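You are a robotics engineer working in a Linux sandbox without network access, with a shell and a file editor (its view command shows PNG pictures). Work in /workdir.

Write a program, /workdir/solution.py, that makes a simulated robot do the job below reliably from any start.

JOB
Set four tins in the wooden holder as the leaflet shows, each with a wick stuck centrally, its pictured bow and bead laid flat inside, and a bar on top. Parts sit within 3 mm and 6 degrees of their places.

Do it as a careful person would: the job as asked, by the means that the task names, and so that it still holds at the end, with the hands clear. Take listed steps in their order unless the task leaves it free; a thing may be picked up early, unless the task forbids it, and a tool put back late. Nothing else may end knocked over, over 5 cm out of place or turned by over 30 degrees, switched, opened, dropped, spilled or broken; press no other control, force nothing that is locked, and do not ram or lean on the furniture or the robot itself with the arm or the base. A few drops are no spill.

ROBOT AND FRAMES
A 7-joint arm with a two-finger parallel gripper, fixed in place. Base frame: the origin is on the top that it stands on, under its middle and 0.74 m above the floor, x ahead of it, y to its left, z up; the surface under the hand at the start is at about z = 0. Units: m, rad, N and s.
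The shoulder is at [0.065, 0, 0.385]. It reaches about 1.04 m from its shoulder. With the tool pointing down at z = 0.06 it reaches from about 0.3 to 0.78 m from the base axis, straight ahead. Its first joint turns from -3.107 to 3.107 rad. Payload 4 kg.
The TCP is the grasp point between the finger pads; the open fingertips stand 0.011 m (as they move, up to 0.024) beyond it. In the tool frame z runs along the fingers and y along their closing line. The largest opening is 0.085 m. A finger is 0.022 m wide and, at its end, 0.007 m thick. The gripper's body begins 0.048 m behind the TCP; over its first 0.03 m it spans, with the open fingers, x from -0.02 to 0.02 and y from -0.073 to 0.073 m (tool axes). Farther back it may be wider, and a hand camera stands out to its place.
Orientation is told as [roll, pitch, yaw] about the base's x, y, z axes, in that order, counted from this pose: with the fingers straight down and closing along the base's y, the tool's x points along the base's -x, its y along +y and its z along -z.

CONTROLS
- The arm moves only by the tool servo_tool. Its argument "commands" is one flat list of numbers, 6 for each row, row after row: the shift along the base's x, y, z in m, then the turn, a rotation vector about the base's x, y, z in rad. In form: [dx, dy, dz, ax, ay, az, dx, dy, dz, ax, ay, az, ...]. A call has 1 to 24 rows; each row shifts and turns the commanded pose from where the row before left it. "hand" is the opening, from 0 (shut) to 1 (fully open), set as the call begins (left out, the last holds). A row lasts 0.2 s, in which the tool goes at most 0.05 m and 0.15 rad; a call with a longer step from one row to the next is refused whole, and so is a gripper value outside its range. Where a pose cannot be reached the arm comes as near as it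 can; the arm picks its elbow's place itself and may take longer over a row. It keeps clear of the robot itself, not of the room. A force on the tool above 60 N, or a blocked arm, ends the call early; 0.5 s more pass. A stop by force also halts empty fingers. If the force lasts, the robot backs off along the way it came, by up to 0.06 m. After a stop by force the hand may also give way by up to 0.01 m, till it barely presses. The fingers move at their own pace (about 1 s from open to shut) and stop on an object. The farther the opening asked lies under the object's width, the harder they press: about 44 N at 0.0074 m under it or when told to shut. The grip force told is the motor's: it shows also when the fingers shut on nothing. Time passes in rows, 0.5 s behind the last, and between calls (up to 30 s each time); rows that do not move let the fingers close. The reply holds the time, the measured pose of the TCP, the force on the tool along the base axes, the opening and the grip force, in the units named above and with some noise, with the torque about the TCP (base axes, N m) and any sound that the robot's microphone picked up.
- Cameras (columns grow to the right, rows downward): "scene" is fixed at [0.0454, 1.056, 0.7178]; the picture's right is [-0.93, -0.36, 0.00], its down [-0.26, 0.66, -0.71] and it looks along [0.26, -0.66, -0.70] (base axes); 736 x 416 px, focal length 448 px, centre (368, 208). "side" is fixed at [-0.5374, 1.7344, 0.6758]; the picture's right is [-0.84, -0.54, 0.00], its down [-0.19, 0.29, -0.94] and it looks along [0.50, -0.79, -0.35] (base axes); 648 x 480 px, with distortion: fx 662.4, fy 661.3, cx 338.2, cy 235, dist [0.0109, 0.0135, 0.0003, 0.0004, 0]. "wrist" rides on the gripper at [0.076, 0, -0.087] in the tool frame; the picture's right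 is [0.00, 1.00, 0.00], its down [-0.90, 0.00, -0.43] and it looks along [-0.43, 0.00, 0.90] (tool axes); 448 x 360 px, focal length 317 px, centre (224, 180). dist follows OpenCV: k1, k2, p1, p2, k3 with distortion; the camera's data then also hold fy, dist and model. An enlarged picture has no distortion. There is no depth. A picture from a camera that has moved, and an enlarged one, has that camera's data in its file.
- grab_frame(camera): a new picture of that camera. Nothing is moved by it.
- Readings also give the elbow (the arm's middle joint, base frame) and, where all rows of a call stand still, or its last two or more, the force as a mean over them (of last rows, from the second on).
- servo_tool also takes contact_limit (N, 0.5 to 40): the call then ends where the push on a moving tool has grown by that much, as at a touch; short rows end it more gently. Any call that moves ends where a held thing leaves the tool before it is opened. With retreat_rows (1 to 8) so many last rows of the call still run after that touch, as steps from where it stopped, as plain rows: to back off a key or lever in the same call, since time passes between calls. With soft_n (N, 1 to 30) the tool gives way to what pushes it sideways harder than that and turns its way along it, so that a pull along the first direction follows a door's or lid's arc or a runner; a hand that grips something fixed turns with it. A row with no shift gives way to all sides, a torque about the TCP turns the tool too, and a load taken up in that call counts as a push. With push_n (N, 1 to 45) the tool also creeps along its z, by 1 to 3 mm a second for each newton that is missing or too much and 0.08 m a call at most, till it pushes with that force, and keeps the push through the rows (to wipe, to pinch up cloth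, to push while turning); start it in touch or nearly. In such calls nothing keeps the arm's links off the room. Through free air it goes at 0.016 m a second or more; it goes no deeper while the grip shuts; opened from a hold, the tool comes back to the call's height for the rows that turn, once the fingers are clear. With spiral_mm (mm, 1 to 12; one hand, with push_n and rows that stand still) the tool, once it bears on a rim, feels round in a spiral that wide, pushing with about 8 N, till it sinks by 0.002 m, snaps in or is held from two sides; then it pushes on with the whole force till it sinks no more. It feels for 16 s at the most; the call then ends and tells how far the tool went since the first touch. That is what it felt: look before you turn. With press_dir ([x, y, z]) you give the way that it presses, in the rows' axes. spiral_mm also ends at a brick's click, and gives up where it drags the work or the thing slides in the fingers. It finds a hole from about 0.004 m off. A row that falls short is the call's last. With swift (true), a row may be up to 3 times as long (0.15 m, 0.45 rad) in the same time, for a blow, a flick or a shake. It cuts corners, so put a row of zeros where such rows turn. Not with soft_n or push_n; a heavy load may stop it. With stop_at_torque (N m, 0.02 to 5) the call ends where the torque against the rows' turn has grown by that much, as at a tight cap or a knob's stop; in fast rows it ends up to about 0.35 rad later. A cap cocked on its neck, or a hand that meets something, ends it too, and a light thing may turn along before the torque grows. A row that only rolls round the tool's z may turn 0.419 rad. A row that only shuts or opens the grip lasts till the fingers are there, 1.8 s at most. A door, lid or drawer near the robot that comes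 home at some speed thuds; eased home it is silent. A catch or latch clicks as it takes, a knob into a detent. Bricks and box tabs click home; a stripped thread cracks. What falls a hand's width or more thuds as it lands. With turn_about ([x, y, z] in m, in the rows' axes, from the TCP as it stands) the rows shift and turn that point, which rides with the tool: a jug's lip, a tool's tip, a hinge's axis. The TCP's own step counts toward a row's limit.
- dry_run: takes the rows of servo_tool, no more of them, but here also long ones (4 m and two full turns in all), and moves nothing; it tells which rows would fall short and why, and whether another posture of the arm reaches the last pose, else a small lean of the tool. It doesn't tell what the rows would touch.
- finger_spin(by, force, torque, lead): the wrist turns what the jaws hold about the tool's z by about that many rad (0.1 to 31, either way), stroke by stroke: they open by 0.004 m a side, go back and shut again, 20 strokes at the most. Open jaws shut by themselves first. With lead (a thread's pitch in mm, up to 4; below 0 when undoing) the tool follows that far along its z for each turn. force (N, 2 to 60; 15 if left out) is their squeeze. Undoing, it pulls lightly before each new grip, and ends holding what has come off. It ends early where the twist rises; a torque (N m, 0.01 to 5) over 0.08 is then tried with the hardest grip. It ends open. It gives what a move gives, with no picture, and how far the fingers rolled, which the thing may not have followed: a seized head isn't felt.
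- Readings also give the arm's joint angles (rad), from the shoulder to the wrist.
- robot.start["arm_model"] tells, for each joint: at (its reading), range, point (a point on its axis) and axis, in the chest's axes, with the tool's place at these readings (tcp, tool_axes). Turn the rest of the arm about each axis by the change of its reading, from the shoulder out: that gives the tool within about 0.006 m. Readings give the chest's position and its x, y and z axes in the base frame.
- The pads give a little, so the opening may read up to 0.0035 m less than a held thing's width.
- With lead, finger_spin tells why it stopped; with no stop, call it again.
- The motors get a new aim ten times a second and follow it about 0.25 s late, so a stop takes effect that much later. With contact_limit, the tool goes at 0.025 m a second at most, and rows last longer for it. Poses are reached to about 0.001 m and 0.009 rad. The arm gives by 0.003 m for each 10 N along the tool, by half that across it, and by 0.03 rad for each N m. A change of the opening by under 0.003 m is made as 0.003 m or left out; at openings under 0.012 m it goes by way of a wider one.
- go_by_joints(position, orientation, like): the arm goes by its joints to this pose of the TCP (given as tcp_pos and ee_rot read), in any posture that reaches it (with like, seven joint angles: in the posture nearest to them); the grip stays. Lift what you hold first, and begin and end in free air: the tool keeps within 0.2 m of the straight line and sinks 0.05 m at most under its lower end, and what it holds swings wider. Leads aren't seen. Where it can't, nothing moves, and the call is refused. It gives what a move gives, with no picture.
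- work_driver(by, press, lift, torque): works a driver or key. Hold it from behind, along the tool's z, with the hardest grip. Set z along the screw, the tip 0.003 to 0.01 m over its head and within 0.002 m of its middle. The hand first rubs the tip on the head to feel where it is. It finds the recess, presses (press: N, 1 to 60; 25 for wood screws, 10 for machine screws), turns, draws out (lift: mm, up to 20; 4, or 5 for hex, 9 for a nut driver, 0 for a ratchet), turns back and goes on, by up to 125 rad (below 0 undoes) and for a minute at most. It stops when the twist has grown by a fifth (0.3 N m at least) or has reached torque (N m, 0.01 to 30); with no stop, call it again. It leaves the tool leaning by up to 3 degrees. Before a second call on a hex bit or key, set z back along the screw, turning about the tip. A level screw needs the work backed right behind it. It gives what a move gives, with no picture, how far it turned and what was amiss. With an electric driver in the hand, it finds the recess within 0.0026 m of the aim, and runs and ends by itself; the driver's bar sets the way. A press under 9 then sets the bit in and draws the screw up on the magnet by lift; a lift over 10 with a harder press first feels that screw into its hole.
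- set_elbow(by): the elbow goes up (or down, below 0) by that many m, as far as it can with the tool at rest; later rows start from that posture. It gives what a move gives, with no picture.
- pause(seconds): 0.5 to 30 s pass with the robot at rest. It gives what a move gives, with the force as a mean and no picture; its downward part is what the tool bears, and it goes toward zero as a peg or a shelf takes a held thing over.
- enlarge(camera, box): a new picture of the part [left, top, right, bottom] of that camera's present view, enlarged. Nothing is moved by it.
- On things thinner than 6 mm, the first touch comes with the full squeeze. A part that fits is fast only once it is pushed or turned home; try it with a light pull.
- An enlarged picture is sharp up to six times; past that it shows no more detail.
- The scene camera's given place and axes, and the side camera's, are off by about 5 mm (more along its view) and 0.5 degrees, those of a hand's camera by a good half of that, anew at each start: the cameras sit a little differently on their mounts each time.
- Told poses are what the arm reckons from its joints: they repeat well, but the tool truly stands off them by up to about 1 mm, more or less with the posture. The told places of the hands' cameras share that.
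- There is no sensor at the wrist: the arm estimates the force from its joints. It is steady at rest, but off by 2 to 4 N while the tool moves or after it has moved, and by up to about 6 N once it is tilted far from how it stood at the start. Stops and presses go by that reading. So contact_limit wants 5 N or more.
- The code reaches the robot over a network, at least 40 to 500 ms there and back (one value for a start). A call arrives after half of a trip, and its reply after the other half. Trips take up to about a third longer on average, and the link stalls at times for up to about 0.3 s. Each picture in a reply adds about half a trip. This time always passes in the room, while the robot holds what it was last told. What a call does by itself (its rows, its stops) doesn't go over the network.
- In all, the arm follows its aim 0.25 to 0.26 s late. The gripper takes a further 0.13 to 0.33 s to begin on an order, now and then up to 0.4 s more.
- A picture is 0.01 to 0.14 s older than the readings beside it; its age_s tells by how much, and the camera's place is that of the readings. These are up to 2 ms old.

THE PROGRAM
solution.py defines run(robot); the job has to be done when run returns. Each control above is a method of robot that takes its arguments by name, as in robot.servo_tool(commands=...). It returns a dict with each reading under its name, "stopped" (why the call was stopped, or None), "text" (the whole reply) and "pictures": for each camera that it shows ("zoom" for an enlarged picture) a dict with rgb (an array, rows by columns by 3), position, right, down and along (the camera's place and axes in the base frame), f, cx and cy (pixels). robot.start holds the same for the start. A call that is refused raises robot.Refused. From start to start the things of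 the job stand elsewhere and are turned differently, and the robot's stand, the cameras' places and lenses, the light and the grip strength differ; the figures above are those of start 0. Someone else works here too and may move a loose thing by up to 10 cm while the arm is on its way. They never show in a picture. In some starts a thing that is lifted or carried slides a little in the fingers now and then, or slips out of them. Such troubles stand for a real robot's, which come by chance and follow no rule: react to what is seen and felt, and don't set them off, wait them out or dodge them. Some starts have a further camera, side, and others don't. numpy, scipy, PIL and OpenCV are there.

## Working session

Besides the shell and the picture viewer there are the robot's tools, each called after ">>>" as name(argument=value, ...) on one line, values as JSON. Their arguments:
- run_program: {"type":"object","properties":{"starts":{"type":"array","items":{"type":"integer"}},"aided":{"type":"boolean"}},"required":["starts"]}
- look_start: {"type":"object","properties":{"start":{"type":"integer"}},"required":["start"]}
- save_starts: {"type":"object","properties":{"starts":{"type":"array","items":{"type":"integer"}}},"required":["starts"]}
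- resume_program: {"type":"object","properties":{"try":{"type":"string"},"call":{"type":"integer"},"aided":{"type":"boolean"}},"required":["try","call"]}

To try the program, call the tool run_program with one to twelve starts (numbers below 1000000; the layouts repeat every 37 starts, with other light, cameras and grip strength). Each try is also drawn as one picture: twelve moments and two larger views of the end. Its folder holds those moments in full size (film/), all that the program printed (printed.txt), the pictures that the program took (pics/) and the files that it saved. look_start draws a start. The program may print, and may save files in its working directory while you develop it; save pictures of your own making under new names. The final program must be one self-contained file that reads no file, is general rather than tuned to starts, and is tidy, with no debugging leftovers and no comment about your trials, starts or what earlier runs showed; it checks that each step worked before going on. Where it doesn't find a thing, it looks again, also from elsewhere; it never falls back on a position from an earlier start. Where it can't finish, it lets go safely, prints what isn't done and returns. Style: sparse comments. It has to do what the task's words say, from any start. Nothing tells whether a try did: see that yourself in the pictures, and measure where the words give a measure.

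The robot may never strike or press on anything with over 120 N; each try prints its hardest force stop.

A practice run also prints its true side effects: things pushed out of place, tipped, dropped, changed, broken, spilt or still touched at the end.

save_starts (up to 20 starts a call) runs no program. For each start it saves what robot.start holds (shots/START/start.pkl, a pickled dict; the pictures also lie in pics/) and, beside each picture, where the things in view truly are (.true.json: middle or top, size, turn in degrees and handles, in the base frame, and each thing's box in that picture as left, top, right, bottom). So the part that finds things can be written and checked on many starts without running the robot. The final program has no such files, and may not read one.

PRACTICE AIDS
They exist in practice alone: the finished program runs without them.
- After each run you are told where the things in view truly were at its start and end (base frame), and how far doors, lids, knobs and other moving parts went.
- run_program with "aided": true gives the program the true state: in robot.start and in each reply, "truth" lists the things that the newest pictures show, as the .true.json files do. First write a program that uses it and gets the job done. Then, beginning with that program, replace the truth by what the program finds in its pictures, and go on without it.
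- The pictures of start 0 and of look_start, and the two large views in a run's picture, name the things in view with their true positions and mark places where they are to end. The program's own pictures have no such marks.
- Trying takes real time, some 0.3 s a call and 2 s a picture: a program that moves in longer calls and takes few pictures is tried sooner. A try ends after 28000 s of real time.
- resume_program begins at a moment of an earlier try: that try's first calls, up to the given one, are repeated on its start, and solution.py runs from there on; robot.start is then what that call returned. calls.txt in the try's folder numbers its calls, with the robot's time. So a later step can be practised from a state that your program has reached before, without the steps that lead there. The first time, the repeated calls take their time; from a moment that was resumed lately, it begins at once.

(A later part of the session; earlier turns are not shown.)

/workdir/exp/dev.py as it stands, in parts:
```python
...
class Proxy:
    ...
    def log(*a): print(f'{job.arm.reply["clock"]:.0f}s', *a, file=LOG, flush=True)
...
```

View /workdir/pics/m.png

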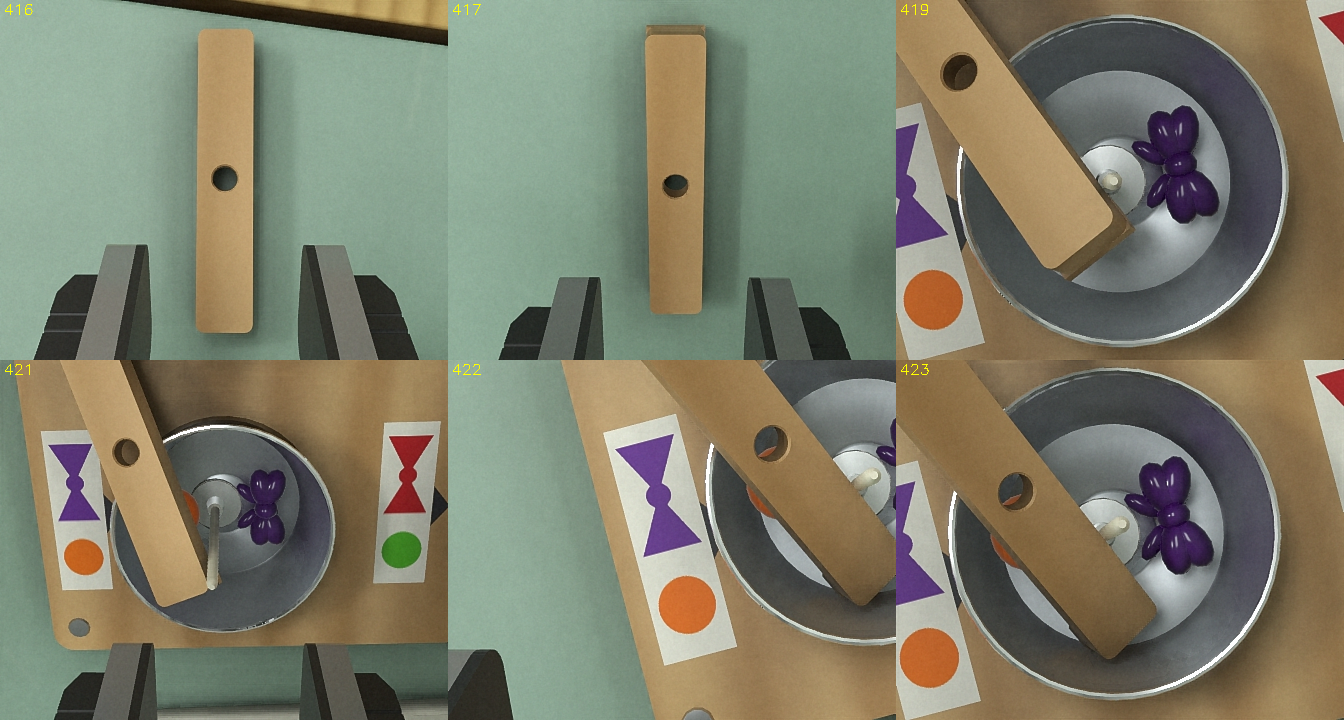

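```bash
cd /workdir; python - <<'E'
import re,glob,numpy as np
np.set_printoptions(suppress=True,precision=2,linewidth=200)
G=[];S={}
for f in glob.glob('runs/088_*/log.txt')+glob.glob('runs/082_*/log.txt')+glob.glob('runs/077_*/log.txt'):
    for l in open(f):
        m=re.search(r'glide left (\S+)',l)
        if m: G.append(float(m[1]))
        if 'INSPECT' in l:
            for m in re.finditer(r'\| (\w+) \[.*?\] \S+ m(\S+) s(\S+)',l): S.setdefault(m[1],[]).append(float(m[3]))
        m=re.search(r'look #\d+ (\w+) .* sc (\S+)',l)
        if m: S.setdefault('L'+m[1],[]).append(float(m[2]))
G=np.array(G); print(len(G),G.mean(),G.std(),np.percentile(G,[1,5,25,50,75,95,99]))
for k,v in S.items(): print(k,len(v),np.percentile(v,[0,1,5,10,25,50,90]))
E
grep -h 'INSPECT.*bar' runs/088_*/log.txt runs/082_*/log.txt runs/077_*/log.txt | grep -v minf | sed 's/.*| bar/bar/' | awk '{print $(NF-1),$NF}' | grep -o 's[01]\.[0-9]*' | sort | uniq -c | tr '\n' ' '; sed -n 1,181p src/c_view.py | grep -n 'def \|^class'
```

```text
1158 -0.18248704663212434 0.3832783289804705 [-1.22 -0.92 -0.43 -0.13  0.14  0.29  0.33]
Ltin 954 [0.31 0.97 0.98 0.98 0.98 1.   1.  ]
tin 1059 [0.89 0.98 1.   1.   1.   1.   1.  ]
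Lwick 442 [0.76 0.8  0.84 0.86 0.87 0.91 0.97]
wick 965 [0.51 0.6  0.65 0.7  1.   1.   1.  ]
Lbow 154 [0.33 0.46 0.68 0.74 0.81 0.89 0.95]
bow 856 [0.55 0.81 0.89 0.9  0.91 0.92 0.95]
Lbead 340 [0.   0.77 0.86 0.89 0.92 0.93 0.96]
bead 232 [0.91 0.91 0.91 0.91 0.92 0.94 0.96]
Lbar 127 [0.18 0.41 0.47 0.61 0.78 0.91 1.  ]
bar 86 [0.44 0.56 0.62 0.94 0.97 0.99 1.  ]
      1 s0.44       1 s0.93       1 s0.94       1 s0.95       4 s0.96       8 s0.97      11 s0.98      15 s0.99      35 s1.00 3:class View:
6:    def __init__(self, picture, gap=None):
14:    def mounted(self, error):
27:    def hide(self, points):
30:    def project(self, points):
34:    def ray_to(self, pixel, z):
38:    def scale(self, point):
42:    def outline(self, points):
46:    def sample(self, points, image=None):
53:    def sees(self, points):
56:    def warp(self, grid, z, image):
65:    def tone(self):
71:def stitch(tiles):
73:    def join(a, b):
81:def mosaic(views, grid, z, measure):
91:def ramp(x, low, high):
95:def warmth(rgb):
99:def holder_pattern(local):
106:def find_holder(view, about, half, step, yaws):
123:def peak(scores):
133:def label_ink(local):
140:def find_label(view, holder, k):
158:def calibrate(views, holder, level=None):
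165:    def misses(x):
```

```bash
cd /workdir; sed -n 1,105p src/c_view.py
```

```text
# ---------------------------------------------------------------- pictures

class View:
    """A picture with its camera; for the hand's camera also the opening of the fingers."""

    def __init__(self, picture, gap=None):
        self.rgb = np.asarray(picture["rgb"], np.float32)
        self.told = np.array(picture["position"], float), np.array([picture[k] for k in ("right", "down", "along")], float)
        self.position, self.axes = self.told
        self.f, self.centre = picture["f"], np.array([picture["cx"], picture["cy"]]) - 0.5
        self.gap = gap
        self.free = np.ones(self.rgb.shape[:2], np.float32)

    def mounted(self, error):
        """Allows for the camera sitting off its told place, and masks the fingers and the robot's stand."""
        position, axes = self.told[0] - error[6] * UP, self.told[1]
        self.position, self.axes = position + error[:3] @ axes, turn(error[3:6]).T @ axes
        tool = Pose(position - axes.T @ CAMERA_AXES @ CAMERA_AT, axes.T @ CAMERA_AXES)
        self.free[:] = 1
        for low, high in finger_boxes(self.gap):
            self.hide(tool.out(corners(low, high)))
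        stand = corners(*STAND)
        if ((stand - self.position) @ self.axes[2]).min() > 0.02:
            self.hide(stand)
        return self

    def hide(self, points):
        self.free[self.outline(points)] = 0

    def project(self, points):
        d = (np.asarray(points) - self.position) @ self.axes.T
        return self.centre + self.f * d[..., :2] / np.maximum(d[..., 2:], 1e-3)

    def ray_to(self, pixel, z):
        ray = np.append((np.asarray(pixel) - self.centre) / self.f, 1.0) @ self.axes
        return self.position + ray * (z - self.position[2]) / ray[2]

    def scale(self, point):
        """Pixels to the metre at a point."""
        return self.f / max((point - self.position) @ self.axes[2], 1e-3)

    def outline(self, points):
        hull = cv2.convexHull(np.clip(self.project(points) * 8, -2e5, 2e5).astype(np.int32))
        return cv2.fillConvexPoly(np.zeros(self.free.shape, np.uint8), hull, 1, shift=3) > 0

    def sample(self, points, image=None):
        image = self.rgb if image is None else image
        pixels = np.clip(self.project(points), -9, 9e3).astype(np.float32)
        flat = pixels.reshape(-1, pixels.shape[-2], 2)
        values = cv2.remap(np.asarray(image, np.float32), flat, None, cv2.INTER_LINEAR)
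        return values.reshape(pixels.shape[:-1] + image.shape[2:])

    def sees(self, points):
        return self.sample(points, self.free) > 0.99

    def warp(self, grid, z, image):
        """The image laid on a level grid at the height z."""
        first, across, down = grid.place(0, 0, z), grid.place(1, 0, z), grid.place(0, 1, z)
        lens = np.array([[self.f, 0, self.centre[0]], [0, self.f, self.centre[1]], [0, 0, 1]])
        matrix = lens @ self.axes @ np.column_stack([across - first, down - first, first - self.position])
        return cv2.warpPerspective(np.asarray(image, np.float32), matrix, grid.shape[::-1],
                                   flags=cv2.INTER_LINEAR | cv2.WARP_INVERSE_MAP)

    @cached_property
    def tone(self):
        """Brightness and two colour ratios, as logarithms: shade and exposure change only the first."""
        r, g, b = np.moveaxis(np.log(cv2.GaussianBlur(self.rgb, (0, 0), 0.7) + 10), -1, 0)
        return np.dstack([(r + g + b) / 3, r - g, b - g])


def stitch(tiles):
    """One picture from two rows of two, with their exposures evened out."""
    def join(a, b):
        gain = np.median((a[:, -1].sum(-1) + 10) / (b[:, 0].sum(-1) + 10))
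        return np.hstack([a / np.sqrt(gain), b * np.sqrt(gain)])

    upper, lower = (join(*(np.float32(tile["rgb"]) for tile in row)).swapaxes(0, 1) for row in tiles)
    return dict(tiles[0][0], rgb=np.ascontiguousarray(join(upper, lower).swapaxes(0, 1)))


def mosaic(views, grid, z, measure):
    """The mean of measure(view) over the views that see each cell, and their number."""
    total, count = 0.0, 0.0
    for view in views:
        seen = view.warp(grid, z, view.free) > 0.99
        values = view.warp(grid, z, measure(view))
        total, count = total + values * (seen if values.ndim == 2 else seen[..., None]), count + seen
    return np.float32(total / np.maximum(count if total.ndim == 2 else count[..., None], 1)), count


def ramp(x, low, high):
    return np.clip((x - low) / (high - low), 0, 1)


def warmth(rgb):
    return (rgb[..., 0] - rgb[..., 2]) / (rgb.sum(-1) + 30)


def holder_pattern(local):
    wood = np.all((local > HOLDER_LOW) & (local < HOLDER_HIGH), -1)
    for label in LABELS:
        wood &= ~np.all(abs(local - label) < LABEL_HALF, -1)
    return wood.astype(np.float32)
```

```bash
cd /workdir && wc -l src/*.py && cat src/a_head.py src/b_hand.py
```

```text
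   109 src/a_head.py
   233 src/b_hand.py
   181 src/c_view.py
   587 src/d_find.py
   199 src/e_world.py
   173 src/f_grips.py
   964 src/g_job.py
     9 src/z_run.py
  2455 total
"""Sets four candle tins in their holder, each with a wick, a bow, a bead and a bar."""
import itertools
from collections import Counter
from dataclasses import dataclass, field, replace
from functools import cached_property, partial

import cv2
import numpy as np
from scipy import ndimage
from scipy.optimize import least_squares, minimize
from scipy.spatial import cKDTree
from scipy.spatial.transform import Rotation

UP = np.array([0.0, 0.0, 1.0])

# Sizes in metres. The holder's x runs from a label to its pocket, its y along the bars.
HOLDER_LOW, HOLDER_HIGH, HOLDER_TOP = np.array([-0.099, -0.0885]), np.array([0.0885, 0.0885]), 0.014
POCKETS = np.array([[-0.046, 0.043], [0.046, 0.043], [0.046, -0.043], [-0.046, -0.043]])
POCKET_R, POCKET_FLOOR = 0.026, 0.006
LABELS, LABEL_HALF = POCKETS + [-0.041, 0.0], np.array([0.0076, 0.024])
DISCS, SYMBOLS = LABELS + [0.0, -0.0134], LABELS + [0.0, 0.0091]
TIN_R, TIN_FOOT_R, TIN_H, TIN_FLOOR, FLOOR_R = 0.029, 0.023, 0.026, 0.002, 0.0221
WICK_H, TAB_R, STEM_R = 0.054, 0.0075, 0.00115
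BAR_HALF, BAR_H = np.array([0.038, 0.007]), 0.011
BEAD_R, BEAD_MID, BEAD_H, BORE_R = 0.0074, 0.007, 0.014, 0.0009
BOW_HALF, BOW_H = np.array([0.0065, 0.0115]), 0.008


class Trouble(Exception):
    """A step did not work out."""


def unit(angle):
    return np.array([np.cos(angle), np.sin(angle), 0.0])


def normal(v):
    return v / (np.linalg.norm(v, axis=-1, keepdims=True) + 1e-12)


def wrap(angle):
    return (angle + np.pi) % (2 * np.pi) - np.pi


def heading(v):
    return np.arctan2(v[1], v[0])


def turn(rotvec):
    return Rotation.from_rotvec(rotvec).as_matrix()


def at_height(p, z):
    return np.array([p[0], p[1], z])


def apart(a, b):
    return float(np.hypot(a[0] - b[0], a[1] - b[1]))


def ring(radius, z, n=36):
    a = np.arange(n) * 2 * np.pi / n
    return np.column_stack([radius * np.cos(a), radius * np.sin(a), np.full(n, z)])


def corners(low, high):
    return np.array(list(itertools.product(*zip(low, high))), float)


def lattice(low, high, step):
    axes = [np.linspace(a, b, int(np.ceil((b - a) / step)) + 1) for a, b in zip(low, high)]
    return np.stack(np.meshgrid(*axes), -1).reshape(-1, len(axes))


@dataclass
class Frame:
    """A place and a heading on the bench."""
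    origin: np.ndarray
    yaw: float = 0.0

    def out(self, local, z=0.0):
        local = np.asarray(local, float)
        return (at_height(self.origin, z) + local[..., :1] * unit(self.yaw)
                + local[..., 1:2] * unit(self.yaw + np.pi / 2))

    def into(self, points):
        d = np.asarray(points)[..., :2] - self.origin[:2]
        return np.stack([d @ unit(self.yaw)[:2], d @ unit(self.yaw + np.pi / 2)[:2]], -1)


class Grid:
    """A square raster about the origin of a frame; columns follow its x and rows its y."""

    def __init__(self, frame, half, step):
        self.frame, self.step, self.mid = frame, step, int(round(half / step))
        axis = np.arange(-self.mid, self.mid + 1) * step
        self.local = np.stack(np.meshgrid(axis, axis), -1)
        self.shape = self.local.shape[:2]

    def points(self, z):
        return self.frame.out(self.local, z)

    def place(self, col, row, z=0.0):
        return self.frame.out((np.array([col, row]) - self.mid) * self.step, z)

    def cell(self, points):
        return self.frame.into(points) / self.step + self.mid


# ---------------------------------------------------------------- the hand and the arm

CAMERA_AT, CAMERA_TILT = np.array([0.076, 0.0, -0.0857]), 0.445
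CAMERA_AXES = np.array([[0, 1, 0], [-np.cos(CAMERA_TILT), 0, -np.sin(CAMERA_TILT)],
                        [-np.sin(CAMERA_TILT), 0, np.cos(CAMERA_TILT)]])
SHOULDER, WRIST_TO_TCP, WRIST_R = np.array([0.06, 0.0, 0.385]), 0.3095, 0.065
FULL_GAP, PAD_HALF = 0.085, 0.011


@dataclass
class Pose:
    """The TCP and the tool's axes (columns: camera side, closing line, fingers)."""
    p: np.ndarray
    axes: np.ndarray

    def out(self, local):
        return self.p + np.asarray(local) @ self.axes.T

    def into(self, points):
        return (np.asarray(points) - self.p) @ self.axes

    def moved(self, shift):
        return Pose(self.p + shift, self.axes)

    def above(self, z):
        return self.moved(max(0.0, z - self.p[2]) * UP)

    def backed(self, distance):
        return self.moved(-distance * self.axes[:, 2])

    @property
    def wrist(self):
        return self.p - WRIST_TO_TCP * self.axes[:, 2] - SHOULDER

    @property
    def tilt(self):
        axis = np.cross(UP, -self.axes[:, 2])
        return axis / max(np.linalg.norm(axis), 1e-9) * np.arccos(np.clip(-self.axes[2, 2], -1, 1))

    @property
    def twist(self):
        """How far the camera is turned from pointing away from the robot."""
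        return wrap(heading(turn(-self.tilt) @ self.axes[:, 0]) - heading(self.wrist))


def tool_axes(side, lean=0.0, toward=0.0):
    """The camera to the heading `side`, the top of the hand leaning to the heading `toward`."""
    upright = np.column_stack([unit(side), unit(side - np.pi / 2), -UP])
    return turn(lean * np.cross(UP, unit(toward))) @ upright


def tip_reach(gap):
    """How far the fingertips stand beyond the TCP."""
    return np.sqrt(0.0575 ** 2 - (gap / 2 - 0.0055) ** 2) - 0.033


def finger_boxes(gap):
    tip, y = tip_reach(gap), gap / 2
    one = [((-PAD_HALF, y, tip - 0.04), (PAD_HALF, y + 0.0075, tip)),
           ((-0.008, y, tip - 0.03), (0.008, y + 0.0135, tip - 0.008)),
           ((-0.0195, 0.9 * y, tip - 0.06), (0.0195, y + 0.03, tip - 0.032))]
    other = [((low[0], -high[1], low[2]), (high[0], -low[1], high[2])) for low, high in one]
    return one + other


def body_boxes(gap):
    half = 0.058 + 0.18 * gap
    return [((-0.022, -half, -0.085), (0.022, half, -0.045)),
            ((-0.046, -0.046, -0.35), (0.046, 0.046, -0.07)),
            ((0.03, -0.025, -0.125), (0.105, 0.025, -0.068)),
            ((0.03, -0.047, -0.21), (0.085, 0.047, -0.15)),
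            ((-0.065, -0.025, -0.135), (-0.03, 0.025, -0.078))]


def lowest(pose, boxes):
    return min(pose.out(corners(low, high))[:, 2].min() for low, high in boxes)


def camera_pose(target, distance, side, slant):
    """The pose from which the camera looks at a target; with slant 0 it looks straight down."""
    axes = tool_axes(side, CAMERA_TILT + slant, side + np.pi)
    return Pose(target - axes @ (distance * CAMERA_AXES[2] + CAMERA_AT), axes)


def arm_slopes(pose):
    """How far the upper arm and the forearm lean from upright, with the elbow up."""
    upper, fore, span = 0.4207, 0.3144, np.linalg.norm(pose.wrist)
    at_shoulder, at_wrist = (np.arccos(np.clip((a ** 2 + span ** 2 - b ** 2) / (2 * a * span), -1, 1))
                             for a, b in ((upper, fore), (fore, upper)))
    return np.arccos(pose.wrist[2] / span) + np.array([-at_shoulder, at_wrist])


def wrist_bend(pose):
    """The fingers' direction along the forearm, below it and beside it."""
    slope, out = arm_slopes(pose)[1], unit(heading(pose.wrist))
    forearm, beside = np.sin(slope) * out + np.cos(slope) * UP, np.cross(UP, out)
    return np.array([forearm, np.cross(beside, forearm), beside]) @ pose.axes[:, 2]


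def within_reach(pose):
    wrist = pose.wrist
    return (np.linalg.norm(wrist) < 0.725 and np.hypot(*wrist[:2]) > 0.252 and abs(pose.twist) < 2.75
            and wrist_bend(pose)[0] > np.cos(1.95))


def sweep(start, twist, goal, steps=1):
    """Poses from start to goal that go round the robot and spare the last joint its stop, so many to a row."""
    a, b = start.wrist, goal.wrist
    swing = wrap(heading(b) - heading(a))
    size = max(np.linalg.norm(goal.p - start.p) / 0.035, np.linalg.norm(b - a) / 0.04, abs(swing) / 0.1,
               np.hypot(goal.twist - twist + swing, np.linalg.norm(goal.tilt - start.tilt)) / 0.12)
    poses = []
    for s in np.linspace(0, 1, steps * (int(size) + 1) + 1)[1:]:
        bearing = heading(a) + s * swing
        axes = turn(start.tilt + s * (goal.tilt - start.tilt)) @ tool_axes(bearing + twist + s * (goal.twist - twist))
        out = (1 - s) * np.hypot(*a[:2]) + s * np.hypot(*b[:2])
        p = SHOULDER + out * unit(bearing) + WRIST_TO_TCP * axes[:, 2]
        poses.append(Pose(at_height(p, start.p[2] + s * (goal.p[2] - start.p[2])), axes))
    return poses


def line(start, goal, step=0.03):
    spin = Rotation.from_matrix(goal.axes @ start.axes.T).as_rotvec()
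    n = int(max(np.linalg.norm(goal.p - start.p) / step, np.linalg.norm(spin) / 0.12)) + 1
    return [Pose(start.p + (goal.p - start.p) * k / n, turn(spin * k / n) @ start.axes) for k in range(1, n + 1)]


def rows_of(start, poses):
    rows = []
    for a, b in zip([start] + poses, poses):
        for c in line(a, b, 0.048):
            rows.append([*(c.p - a.p), *Rotation.from_matrix(c.axes @ a.axes.T).as_rotvec()])
            a = c
    return rows


class Arm:
    def __init__(self, robot):
        self.robot, self.level = robot, 0.0
        self.note(robot.start)

    def note(self, reply):
        self.reply, self.gap = reply, reply["finger_gap"]
        axes = Rotation.from_euler("xyz", reply["ee_rot"]).as_matrix() @ np.diag([-1.0, 1.0, -1.0])
        self.pose = Pose(np.array(reply["tcp_pos"]) - self.level * UP, axes)
        self.force = np.array(reply["wrist_force"], float)
        return reply["stopped"]

    @property
    def twist(self):
        q = self.reply["joint angles"]
        wound = q[6] + q[4] * np.cos(q[5])
        return wound + wrap(self.pose.twist - wound)

    def send(self, rows, **options):
        """Runs the rows, as far as the arm can follow them; tells why they were stopped, or None."""
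        for batch in (np.array(rows[k:k + 24], float) for k in range(0, len(rows), 24)):
            goal = self.pose.p + batch[:, :3].sum(0)
            stopped = self.note(self.robot.servo_tool(commands=batch.ravel().tolist(), **options))
            if stopped or np.linalg.norm(goal - self.pose.p) > 0.02:
                return stopped
        return None

    def at(self, goal, distance, angle):
        return np.linalg.norm(self.pose.p - goal.p) < distance and np.linalg.norm(self.pose.axes - goal.axes) < 1.41 * angle

    def follow(self, poses, **options):
        return self.send(rows_of(self.pose, poses) + [[0.0] * 6], **options)

    def shift(self, by, step=0.02, **options):
        n = int(np.linalg.norm(by) / step) + 1
        return self.send([[*(np.asarray(by) / n), 0.0, 0.0, 0.0]] * n, **options)

    def rest(self, rows=2):
        return self.send([[0.0] * 6] * rows)

    def open_to(self, gap):
        return self.send([[0.0] * 6], hand=float(np.clip(gap / FULL_GAP, 0, 1)))

    def settle(self, goal):
        """Works off what is left between the TCP and its goal."""
        for _ in range(3):
            miss = goal.p - self.pose.p
            if np.linalg.norm(miss) < 0.0007:
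                break
            stopped = self.shift(0.5 * miss)
            if stopped:
                return stopped
        return None

    def glide(self, goal, way):
        """Creeps up to a goal along a level way: the joints stick and jump, least so when they go on slowly."""
        by = (goal.p - self.pose.p) @ way
        for _ in range(8):
            stopped = by > 0 and self.shift(by * way, 0.00012)
            if stopped or (goal.p - self.pose.p) @ way < 0.00033:
                return stopped
            by = 0.0002
        return None

    def wound(self, roll=1.3):
        """Whether the upper arm or the forearm has rolled over, so that joints come near their stops."""
        q = self.reply["joint angles"]
        return q[1] < 0 or abs(q[2]) > roll or abs(q[4]) > 1.9

    def unwind(self):
        """Rolls the arm back into its plain posture; the tool swings out a little and returns to its pose."""
        (upper, fore), (along, below, _) = arm_slopes(self.pose), wrist_bend(self.pose)
        like = [heading(self.pose.wrist), upper, 0.0, fore - upper, 0.0, np.arctan2(below, along), wrap(self.twist)]
        try:
            return self.note(self.robot.go_by_joints(position=list(self.reply["tcp_pos"]), orientation=list(self.reply["ee_rot"]),
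                                                     like=[float(x) for x in like]))
        except self.robot.Refused:
            return None

    def raise_elbow(self):
        aside = (np.array(self.reply["elbow"]) - SHOULDER) @ unit(heading(self.pose.wrist) + np.pi / 2)
        if abs(aside) > 0.1:
            try:
                self.note(self.robot.set_elbow(by=0.1))
            except self.robot.Refused:
                pass

    def can_follow(self, poses):
        keep = sorted(set(np.linspace(0, len(poses) - 1, 12).round().astype(int)))
        poses = [self.pose] + [poses[k] for k in keep]
        rows = [[*(b.p - a.p), *Rotation.from_matrix(b.axes @ a.axes.T).as_rotvec()] for a, b in zip(poses, poses[1:])]
        try:
            return "fall short" not in self.robot.dry_run(commands=[float(x) for row in rows for x in row])["text"]
        except self.robot.Refused:
            return False
```

```bash
cd /workdir && sed -n 1,480p src/g_job.py
```

```text
# ---------------------------------------------------------------- the job

# The places along the holder's x, from the middle of a pocket. A bow lies flat only when it is clear of the
# wick's tab, so the wick and the bow each give way by a part of what is allowed.
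PLACE = {"tin": 0.0, "wick": 0.0, "bow": 0.00935, "bead": -0.0126, "bar": 0.0}
WICK_OUT, BOW_DROP, BOW_OUTMOST, BOW_CLEAR, BEAD_CLEAR = -0.002, 0.0104, 0.0117, 0.0132, 0.0117
BAR_SEAT = TIN_H - 0.002
GOOD_FIT = {"tin": 0.55, "wick": 0.45, "bow": 0.55, "bead": 0.55, "bar": 0.4}


class Slid(Trouble):
    """The part is still held, but no longer as it was taken."""


class Gone(Trouble):
    """A part that was put in its place is not to be seen there."""

    def __init__(self, part):
        super().__init__(f"the {part.kind} is not in its place")
        self.part = part


class Job:
    def __init__(self, robot):
        self.robot, self.arm = robot, Arm(robot)
        self.mount = np.zeros(7)
        self.holder = self.world = None
        self.done = {kind: [None] * 4 for kind in ("tin", "wick", "bow", "bead", "bar")}
        self.play = np.zeros((4, 3))  # how far each tin stands off the middle of its pocket
        self.label_errors = np.zeros((4, 3))  # how far off its place the camera shows each label
        self.bow_back = 0.0066  # how far behind a bow's middle the fingers meet it
        self.held = self.grip = None
        self.ghosts, self.failed_grips, self.surveys = [], [], 0
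        self.fetched, self.unchecked, self.setbacks, self.redone = {}, set(), Counter(), Counter()

    # ---- looking

    def picture(self):
        return View(self.robot.grab_frame(camera="wrist")["pictures"]["wrist"], self.arm.gap).mounted(self.mount)

    def enlarged(self, box):
        return self.robot.enlarge(camera="wrist", box=[int(round(x)) for x in box])["pictures"]["zoom"]

    def sharp_picture(self):
        h, w = self.robot.start["pictures"]["wrist"]["rgb"].shape[:2]
        tiles = [[self.enlarged([x, y, x + w / 2, y + h / 2]) for x in (0, w / 2)] for y in (0, h / 2)]
        return View(stitch(tiles), self.arm.gap).mounted(self.mount)

    def close_up(self, point, half):
        lens = self.robot.start["pictures"]["wrist"]
        size = np.array(lens["rgb"].shape[1::-1], float)
        d = CAMERA_AXES @ (self.arm.pose.into(point) - CAMERA_AT) - self.mount[:3]
        reach = size / 2 * np.clip(2 * lens["f"] * half / d[2] / size[1], 1 / 6, 1)
        middle = np.clip([lens["cx"], lens["cy"]] + lens["f"] * d[:2] / d[2], reach, size - reach)
        return View(self.enlarged([*(middle - reach), *(middle + reach)]), self.arm.gap).mounted(self.mount)

    def refit(self, part, views, **options):
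        if part.kind == "wick":
            return fit_wick(views, part, **options)
        if part.kind in ("bow", "bead"):
            return fit_trinket(views, part, self.world.palette, self.world.of("wick"))
        if part.kind == "bar":
            return fit_bar(views, part) if part.flat else self.world.grounded(fit_loose_bar(views, part))
        return fit_tin(views, part)

    def look_at(self, part, **options):
        """The part as the hand's camera shows it from where the hand is."""
        view = self.close_up(part.middle, {"tin": 0.038, "wick": 0.034, "bar": 0.046}.get(part.kind, 0.02))
        if self.held and self.held.kind != part.kind:
            view.hide(hull_points(self.in_hand()))
        if part.kind == "wick":
            options = {"lift": 0.0003, "held": self.held is not None, **options}
        return self.refit(part, [view], **options)

    def go_look(self, point, slants, unlike=()):
        """Takes the camera to the handiest place over a point; gives the level part of its line of sight."""
        clearance, options = self.world.obstacles(), []
        for (rank, slant), side in itertools.product(enumerate(np.radians(slants)), all_round()):
            pose, way = camera_pose(point, 0.205, side, slant), np.sin(slant) * unit(side)
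            if within_reach(pose):
                likeness = sum(3 * ramp(np.linalg.norm(way - other), 0.55, 0.1) for other in unlike)
                options.append((strain(pose) + 0.15 * abs(pose.twist - self.arm.twist) + 0.2 * rank + likeness, pose, way))
        for _, pose, way in sorted(options, key=lambda option: option[0]):
            if clearance(pose, self.arm.gap) > 0.012:
                self.travel(pose)
                return way
        raise Trouble("there is no place to look from")

    def look_round(self, point, half, count=2):
        """Close-ups of a place from several sides."""
        views, ways = [], []
        for _ in range(count):
            ways.append(self.go_look(point, (-25, 25, -15, 15, 0), ways))
            views.append(self.close_up(point, half))
        return views

    def inspect(self, k):
        """Looks straight down at pocket k and measures what is in it against its label."""
        holder, tin, label = self.world.holder, self.done["tin"][k], self.world.holder.out(LABELS[k], HOLDER_TOP)
        self.arm.open_to(FULL_GAP)
        self.go_look(self.world.pocket(k) - 0.003 * unit(holder.yaw) * bool(self.done["bow"][k]), (0,))
        view = self.close_up(label, 0.036)
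        pixel = find_label(view, holder, k)
        if pixel is not None:
            self.label_errors[k] = view.ray_to(pixel, HOLDER_TOP) - label
        off, view = self.label_errors[k], self.close_up(tin.middle, 0.034)
        for kind in ("bar", "tin", "wick", "bow", "bead"):
            part, covered = self.done[kind][k] or self.stray(kind, k), self.done["bar"][k] is not None
            if not part or (covered and kind == "wick"):
                continue
            seen = self.measure(replace(part, foot=part.foot + off), self.close_up(part.middle, 0.05) if kind == "bar" else view, tin)
            if seen.score < GOOD_FIT[kind]:
                if part.placed and not (covered and kind in ("bow", "bead")):
                    raise Gone(part)
                part.flat = False
                continue
            if not part.placed:
                self.world.parts = [p for p in self.world.parts if p.kind != kind or apart(p.foot, seen.foot) > 0.012] + [part]
                part.placed, self.done[kind][k] = True, part
            shift = at_height(seen.foot - off - part.foot, 0.0)
            for rider in [p for p in self.contents(k) if p.kind != "bar"] if part is tin else [part]:
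                rider.foot = rider.foot + shift
            part.yaw, part.score, part.flat = seen.yaw, seen.score, seen.flat
            if kind == "bar":
                view.hide(hull_points(seen))
        self.play[k] = tin.foot - self.world.pocket(k)

    def stray(self, kind, k):
        """A part that was lost sight of on its way to or from pocket k, as it would lie there."""
        part = self.fetched.get((kind, k))
        if not part or part in self.world.parts or kind == "wick" or not self.done["wick"][k]:
            return None
        return replace(part, foot=self.aim(kind, k), yaw=self.world.holder.yaw + np.pi / 2 * (kind == "bar"), placed=False)

    def measure(self, part, view, tin):
        """A part of a pocket, from above; a bow or a bead is searched for all over the tin."""
        if part.kind == "wick":
            return fit_tip(view, part)
        seen = self.refit(part, [view])
        if seen.score < 0.75 and part.kind in ("bow", "bead"):
            seen = max(seen, self.refit(spot_near(view, tin.foot, FLOOR_R, part, self.world.palette), [view]), key=lambda fit: fit.score)
        return replace(seen, flat=part.kind != "bead" or sees_through(view, seen))

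    def overview(self, holder):
        """Pictures of the bench round the holder from well above everything; each call takes others."""
        arm, views = self.arm, []
        arm.open_to(FULL_GAP)
        self.check(arm.shift(max(0.0, 0.31 - arm.pose.p[2]) * UP, 0.04))
        stand = np.vstack([shell(*STAND, 0.02), shell(*POLE, 0.02)])
        frame = Frame(holder.origin, holder.yaw + 0.3 * np.sin(2.0 * self.surveys))
        for row, y in enumerate((-0.32, -0.16, 0.0, 0.16, 0.31)):
            for x in (0.19, 0.0, -0.19)[::1 - 2 * (row % 2)]:
                options = []
                for side, slant in itertools.product(all_round(), np.radians([0, 10, -10, 20, -20, 30, -30])):
                    pose = camera_pose(frame.out([x, y]), 0.41 / np.cos(slant), side, slant)
                    pose = pose.moved(max(0.0, 0.285 - lowest(pose, body_boxes(arm.gap) + finger_boxes(arm.gap))) * UP)
                    over_bench = min(apart(pose.wrist + SHOULDER, p) for p in np.linspace(SHOULDER, holder.origin, 5)) < 0.3
                    if within_reach(pose) and over_bench and apart(pose.p, holder.origin) < 0.42:
                        habit = 0.15 * abs(pose.twist - 0.8 * np.sin(2.5 * self.surveys)) + 0.1 * abs(pose.twist - arm.twist)
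                        options.append((4 * abs(slant) + habit + ramp(arm_slopes(pose)[0], 0.22, 0.08), pose))
                for _, pose in sorted(options, key=lambda option: option[0]):
                    path = sweep(arm.pose, arm.twist, pose)
                    if all(box_gap(p.into(stand), body_boxes(arm.gap)) > 0.03 for p in path[len(path) // 3:]):
                        arm.follow(path)
                        arm.raise_elbow()
                        if arm.wound(0.9):
                            arm.unwind()
                        arm.rest(1)
                        views.append(self.sharp_picture())
                        break
        self.surveys += 1
        return views

    def find_the_holder(self):
        arm, picture = self.arm, self.robot.start["pictures"]["scene"]
        for swing in (0.4, -0.8, 0.0):
            holder, score = find_holder(View(picture), SHOULDER, 0.8, 0.004, np.radians(np.arange(0, 360, 4)))
            if score > 0.72:
                return holder
            self.check(arm.shift(max(0.0, 0.33 - arm.pose.p[2]) * UP, 0.04))
            aside = carried(arm.pose, Part("", SHOULDER), SHOULDER, swing)
            self.check(arm.follow(line(arm.pose, aside)))
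            picture = self.robot.grab_frame(camera="scene")["pictures"]["scene"]
        raise Trouble("the holder was not found")

    def first_look(self):
        """Finds the holder and calibrates the hand's camera on its labels; gives the pictures of the bench."""
        holder = self.find_the_holder()
        for retries in (2, 1, 0):
            views = self.overview(holder)
            matches = [find_holder(view, holder.origin, 0.04, 0.0015, holder.yaw + np.radians(quarter + np.arange(-6, 6.1, 1.5)))
                       for view in showing(views, holder.origin)[:3] for quarter in (0, 90, 180, 270)]
            holder = max([(holder, 0.0)] + matches, key=lambda match: match[1])[0]
            try:
                self.apply(*calibrate(views, holder), views)
                return views
            except Trouble:
                if not retries:
                    raise

    def get_bearings(self):
        """Maps the bench, with the calibration refined from near the holder."""
        views = self.first_look()
        self.world = World(views, self.holder)
        near, clearance = [], self.world.obstacles()
        for twist, slant, distance, aside in ((0, 0, 0.27, 0), (1.3, -0.35, 0.3, 0.03), (2.4, -0.05, 0.25, 0),
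                                              (1.2, 0.1, 0.36, -0.09), (0, -0.45, 0.3, 0), (-1.2, 0.1, 0.33, 0.09),
                                              (-2.4, -0.27, 0.28, 0), (-1.4, 0, 0.24, 0)):
            side = heading(self.holder.origin - SHOULDER) + twist
            pose = camera_pose(Frame(self.holder.origin, side).out([-0.02, aside], HOLDER_TOP), distance, side, slant)
            if within_reach(pose) and clearance(pose, FULL_GAP) > 0.02:
                self.travel(pose)
                near.append(self.picture())
        self.apply(*calibrate(views + near, self.holder), views)
        self.world.map(views)
        self.take_stock(views)
        self.apply(*calibrate(views + near, self.holder, self.feel_level()), views)

    def feel_level(self):
        """The bench's height as the shut fingers feel it on the floors of the empty pockets, or None."""
        arm, rises = self.arm, []
        arm.open_to(0.0)
        for k in range(4):
            pose = self.handiest([pad_on(self.world.pocket(k), tool_axes(side), 0.0) for side in self.holder.yaw + all_round(4)])
            if self.world.obstacles()(pose.moved(0.012 * UP), 0.0) > 0.002:
                self.travel(pose.moved(0.03 * UP))
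                self.approach(pose, -UP, 0.006)
                if self.feel(-0.011 * UP) and abs(arm.pose.p[2] - pose.p[2]) < 0.003:
                    rises.append(arm.pose.p[2] - pose.p[2])
                self.check(arm.shift(0.03 * UP))
        return arm.level + np.median(rises) if rises else None

    def apply(self, mount, holder, views):
        self.mount, self.holder, self.arm.level = mount, holder, mount[6]
        if self.world:
            self.world.holder = holder
        self.arm.note(self.arm.reply)
        for view in views:
            view.mounted(mount)

    def look_again(self):
        """Maps the bench anew. What is not where it was may have fallen there, any side up."""
        world, views = self.world, self.overview(self.holder)
        upright = [part for part in world.parts if part.flat]
        world.map(views)
        self.take_stock(views)
        for part in world.parts:
            if part.kind in ("bow", "bead", "bar") and not part.placed:
                part.flat = part.flat and any(other.kind == part.kind and apart(other.foot, part.foot) < 0.002 for other in upright)

    def take_stock(self, views):
        """Lists anew all the parts that are not in their places."""
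        world = self.world
        world.parts = [part for part in world.parts if part.placed]
        area, palette = world.area, world.palette

        def fitted(spots):
            spots = [replace(p, foot=at_height(p.foot, world.floor(p.foot))) for p in spots if not world.cluttered(p.foot)]
            return [self.refit(p, showing(views, p.foot + 0.01 * UP)[:4]) for p in spots[:150]]

        def keep(found, most=4):
            for part in sorted(found, key=lambda part: -part.score):
                others = world.of(part.kind)
                known, disproved = (sum(apart(part.middle, other.middle) < 0.009 for other in group) for group in (others, self.ghosts))
                if part.score > GOOD_FIT[part.kind] and len(others) < most and not known and disproved < 2:
                    world.parts.append(part)

        keep(fitted(spot_tins(views, area, palette)))
        keep(fitted(spot_bars(views, area, palette, world.holder)))
        if len(world.of("wick")) < 4:
            keep([world.grounded(wick) for wick in fitted(spot_standing_wicks(views, area, palette)) if wick.score > 0.55])
        if len(world.of("wick")) < 4:
            keep([fit_lying_wick(showing(views, wick.middle)[:4], wick)
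                  for wick in spot_lying_wicks(views, area, palette) if not world.cluttered(wick.middle)])
        low = spot_trinkets(views, Grid(*area, 0.0008), 0.009, palette)
        high = spot_trinkets(views, Grid(world.holder, 0.12, 0.0008), HOLDER_TOP + 0.006, palette)
        keep(fitted([p for p in low if world.floor(p.foot) < HOLDER_TOP] + [p for p in high if world.floor(p.foot) > TRAY_FLOOR]), most=12)

    # ---- moving

    def check(self, stopped):
        if stopped:
            raise Trouble(f"the arm was stopped: {stopped}")

    def load(self):
        if self.held is None:
            return []
        local = self.grip.pose.into(np.vstack([body_points(self.held), self.held.foot]))
        return [(local.min(0), local.max(0))]

    def fly(self, goal):
        """Goes to a pose no higher than the things on the way demand."""
        arm, load, clearance = self.arm, self.load(), self.world.obstacles([self.held], berth=0.008)
        for height in np.arange(min(arm.pose.p[2], goal.p[2], 0.33), 0.34, 0.012):
            up, over = arm.pose.above(height), goal.above(height)
            if all(clearance(pose, arm.gap, load) > 0.007 and lowest(pose, finger_boxes(arm.gap) + load) > 0.012
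                   for steps in (1, 3) for pose in sweep(up, arm.twist, over, steps)):
                break
        self.check(arm.follow(line(arm.pose, up) + [up] + sweep(up, arm.twist, over) + [over] + line(over, goal)))
        arm.raise_elbow()

    def travel(self, goal):
        arm, bearing = self.arm, heading(self.world.holder.origin - SHOULDER)
        for _ in range(3):
            if arm.wound():
                self.fly(Pose(at_height(SHOULDER + 0.37 * unit(bearing), 0.2), tool_axes(bearing + np.clip(arm.twist, -2.5, 2.5))))
                self.check(arm.unwind())
            self.fly(goal)
            if arm.at(goal, 0.06, 0.3) and not arm.at(goal, 0.002, 0.015):
                self.check(arm.follow(line(arm.pose, goal)))
            if arm.at(goal, 0.005, 0.05) and not arm.wound():
                break
        if not arm.at(goal, 0.005, 0.05):
            raise Trouble("the arm did not reach its pose")

    def approach(self, goal, way, last=0.008):
        """Goes along `way` to `last` before a pose and lines up with it there."""
        before = goal.moved(-last * way)
        self.check(self.arm.follow(line(self.arm.pose, before, 0.015)))
        self.check(self.arm.settle(before))

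    def close_in(self, goal):
        """Goes down beside a pose and then sideways into it, to be exact along the holder's x."""
        arm, way = self.arm, -unit(self.world.holder.yaw)
        for _ in range(3):
            self.check(arm.shift(at_height(goal.p - 0.0016 * way - arm.pose.p, 0.0)))
            self.approach(goal.moved(-0.0016 * way), -UP, 0.0)
            self.check(arm.glide(goal, way))
            if abs((goal.p - arm.pose.p) @ way) < 0.00035:
                break

    def feel(self, by):
        """Goes on gently; tells whether that ended at a touch. A true touch stops the hand twice, or holds it back."""
        arm, way = self.arm, by / np.linalg.norm(by)
        goal, touch = arm.pose.p + by, None
        while arm.shift(by, 0.003, contact_limit=5):
            if self.held and not self.holding():
                raise Trouble(f"the {self.held.kind} slipped out")
            left = (goal - arm.pose.p) @ way
            if left < 0.0015 or (touch is not None and touch - left < 0.001):
                return True
            by, touch = left * way, left
        left = (goal - arm.pose.p) @ way
        if left > 0.0016:
            self.check(arm.shift(-left * way))
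        return left > 0.0016

    def holding(self):
        return abs(self.arm.gap - self.grip.width) < (0.0012 if self.grip.width < 0.01 else 0.0022)

    # ---- taking

    def aim(self, kind, k):
        """Where a part is to go in pocket k: halfway between what the pocket and what the tin ask for."""
        if kind == "tin":
            return self.world.pocket(k)
        tin = self.done["tin"][k]
        frame, floor = Frame(tin.foot - self.play[k] / 2, self.world.holder.yaw), tin.foot[2] + TIN_FLOOR
        if kind == "wick":
            return frame.out([frame.into(tin.foot)[0] + WICK_OUT, 0], floor)
        x, y = frame.into(self.done["wick"][k].foot)
        if kind == "bar":
            return frame.out([0.8 * x, y], tin.foot[2] + BAR_SEAT)
        if kind == "bead":
            return frame.out([min(x - BEAD_CLEAR, -0.012), frame.into(tin.foot)[1]], floor)
        return frame.out([min(x + BOW_CLEAR, BOW_OUTMOST), y / 2], floor)

    def places(self, part, grip, k):
        """How the part may end in pocket k, as (foot, yaw)."""
        yaws = {"tin": all_round(), "bow": [0.0], "bar": [np.pi / 2, -np.pi / 2],
                "wick": part.yaw - heading(grip.pose.axes[:, 0]) + np.array([np.pi / 2, -np.pi / 2]),
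                "bead": [part.yaw - heading(grip.pose.p - part.foot)]}[part.kind]
        return [(self.aim(part.kind, k), self.world.holder.yaw + yaw) for yaw in yaws]

    def best_pose(self, part, grip, places, skip=()):
        """The easiest of the poses that bring the part to one of the places, with its cost and place."""
        clearance, best = self.world.obstacles([part, *skip]), (np.inf, None, None)
        poses = [(carried(grip.pose, part, *place), place) for place in places]
        for pose, place in sorted(poses, key=lambda option: strain(option[0])):
            if strain(pose) < best[0] and within_reach(pose) and within_reach(pose.moved(0.06 * UP)):
                rises = (0.012, 0.03) if part.kind != "tin" and self.world.on_holder(place[0]) else (0, 0.025)
                cost = strain(pose) + risk(min(clearance(pose.moved(rise * UP), grip.wide) for rise in rises))
                best = min(best, (cost, pose, place), key=lambda option: option[0])
        return best

    def sight(self, k):
        """Looks at the tin of pocket k from where the hand is; what is in the tin goes with it."""
        tin = self.done["tin"][k]
        before = tin.foot
        self.update(tin, self.look_at(tin))
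        for part in self.contents(k)[1:]:
            part.foot = part.foot + tin.foot - before
        return tin

    def contents(self, k):
        return [parts[k] for parts in self.done.values() if parts[k]]

    def plan(self, parts, k):
        """The part and grip that promise the safest way to pocket k; with k None, to anywhere."""
        def misgiving(pose):
            return sum(np.linalg.norm(pose.p - failed.p) < 0.008 and np.linalg.norm(pose.axes - failed.axes) < 0.6
                       for failed in self.failed_grips)

        options = [(grip.cost + strain(grip.pose) + (0 if grip.direct else 2) + misgiving(grip.pose), part, grip)
                   for part in parts for grip in GRIPS[part.kind](part, self.world)
                   if within_reach(grip.pose) and within_reach(grip.hover)]
        clearances, rated = {part: self.world.obstacles([part]) for part in parts}, []
        for cost, part, grip in sorted(options, key=lambda option: option[0]):
            if len(rated) >= 4 and cost > sorted(option[0] for option in rated)[3]:
                break
            lifted = 0.004 * (part.lying and not grip.rights)
            cost += risk(min(clearances[part](grip.pose.backed(back), grip.wide) for back in (lifted, 0.02, 0.04, 0.065)))
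            if grip.direct and k is not None:
                placing = self.best_pose(part, grip, self.places(part, grip, k), self.contents(k))[0]
                grip.direct = placing < 4
                cost += placing if grip.direct else 2
            rated.append((cost, part, grip))
        for cost, part, grip in sorted(rated, key=lambda option: option[0])[:12]:
            if cost < 14 and self.arm.can_follow(sweep(self.arm.pose, self.arm.twist, grip.hover)[::2] + [grip.hover, grip.pose]):
                return part, grip
        raise Trouble(f"there is no way to take a {parts[0].kind}")

    def update(self, part, seen):
        if seen.score < GOOD_FIT[part.kind]:
            self.ghosts.append(replace(part))
            raise Trouble(f"a {part.kind} is not where it was")
        part.foot, part.yaw, part.axis, part.score, part.flat = seen.foot, seen.yaw, seen.axis, seen.score, seen.flat

    def take(self, parts, k):
        arm = self.arm
        part, grip = self.plan(parts, k)
        if part.lying:
            self.update(part, fit_lying_wick(self.look_round(part.middle, 0.06), part))
            part, grip = self.plan([part], k)
        for _ in range(3):
            arm.open_to(grip.wide)
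            self.travel(grip.hover)
            if not part.flat and part.kind != "bead":
                break
            planned = replace(part)
            self.update(part, self.look_at(part))
            grip.pose = carried(grip.pose, planned, at_height(part.foot, planned.foot[2]), part.yaw)
            if apart(part.foot, planned.foot) < 0.003 and abs(wrap(part.yaw - planned.yaw)) < 0.12:
                break
            part, grip = self.plan([part], k)
        else:
            raise Trouble(f"a {part.kind} does not hold still")
        way = grip.pose.axes[:, 2]
        self.failed_grips.append(grip.pose)
        self.approach(grip.pose, way, {"tin": 0.02, "wick": 0.012 if part.lying else 0.026}.get(part.kind, 0.014))
        touched = self.feel(grip.pose.p - arm.pose.p)
        if part.lying and grip.pose.into(part.middle)[2] > 0 and not touched and lowest(grip.pose, finger_boxes(0.0023)) < self.world.floor(part.middle) + 0.001:
            touched = self.feel(-0.002 * UP)
        if touched and arm.pose.p[2] - grip.pose.p[2] > 0.003:
            arm.shift(-0.05 * way)
            raise Trouble(f"something is in the way of a {part.kind}")
        self.check(arm.shift(0.0005 * UP) if touched else arm.settle(grip.pose))
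        arm.open_to(grip.squeeze)
        arm.rest(2)
        self.held, self.grip = part, grip
        if not self.holding():
            self.let_go()
            raise Trouble(f"the grip on a {part.kind} failed")
        grip.pose = arm.pose
        if part.kind == "wick" and not part.lying and part.foot[2] == POCKET_FLOOR:
            # Near the pocket's wall the tab would catch under it.
            inward = min((self.world.pocket(k) - part.foot for k in range(4)), key=np.linalg.norm)
            self.check(arm.shift(normal(inward) * max(0.0, np.linalg.norm(inward) - 0.012), 0.003))
        self.check(arm.shift(0.012 * UP, 0.006))
        self.check(arm.shift(-0.03 * way, 0.015))
        if not self.holding():
            raise Trouble(f"the {part.kind} slipped out")
        self.failed_grips.pop()

    def in_hand(self):
        """Where the held part would be if it had stayed as it was taken."""
        part, spin = self.held, self.arm.pose.axes @ self.grip.pose.axes.T
        return replace(part, foot=self.arm.pose.out(self.grip.pose.into(part.foot)), axis=spin @ part.axis,
                       yaw=heading(spin @ unit(part.yaw)))
```

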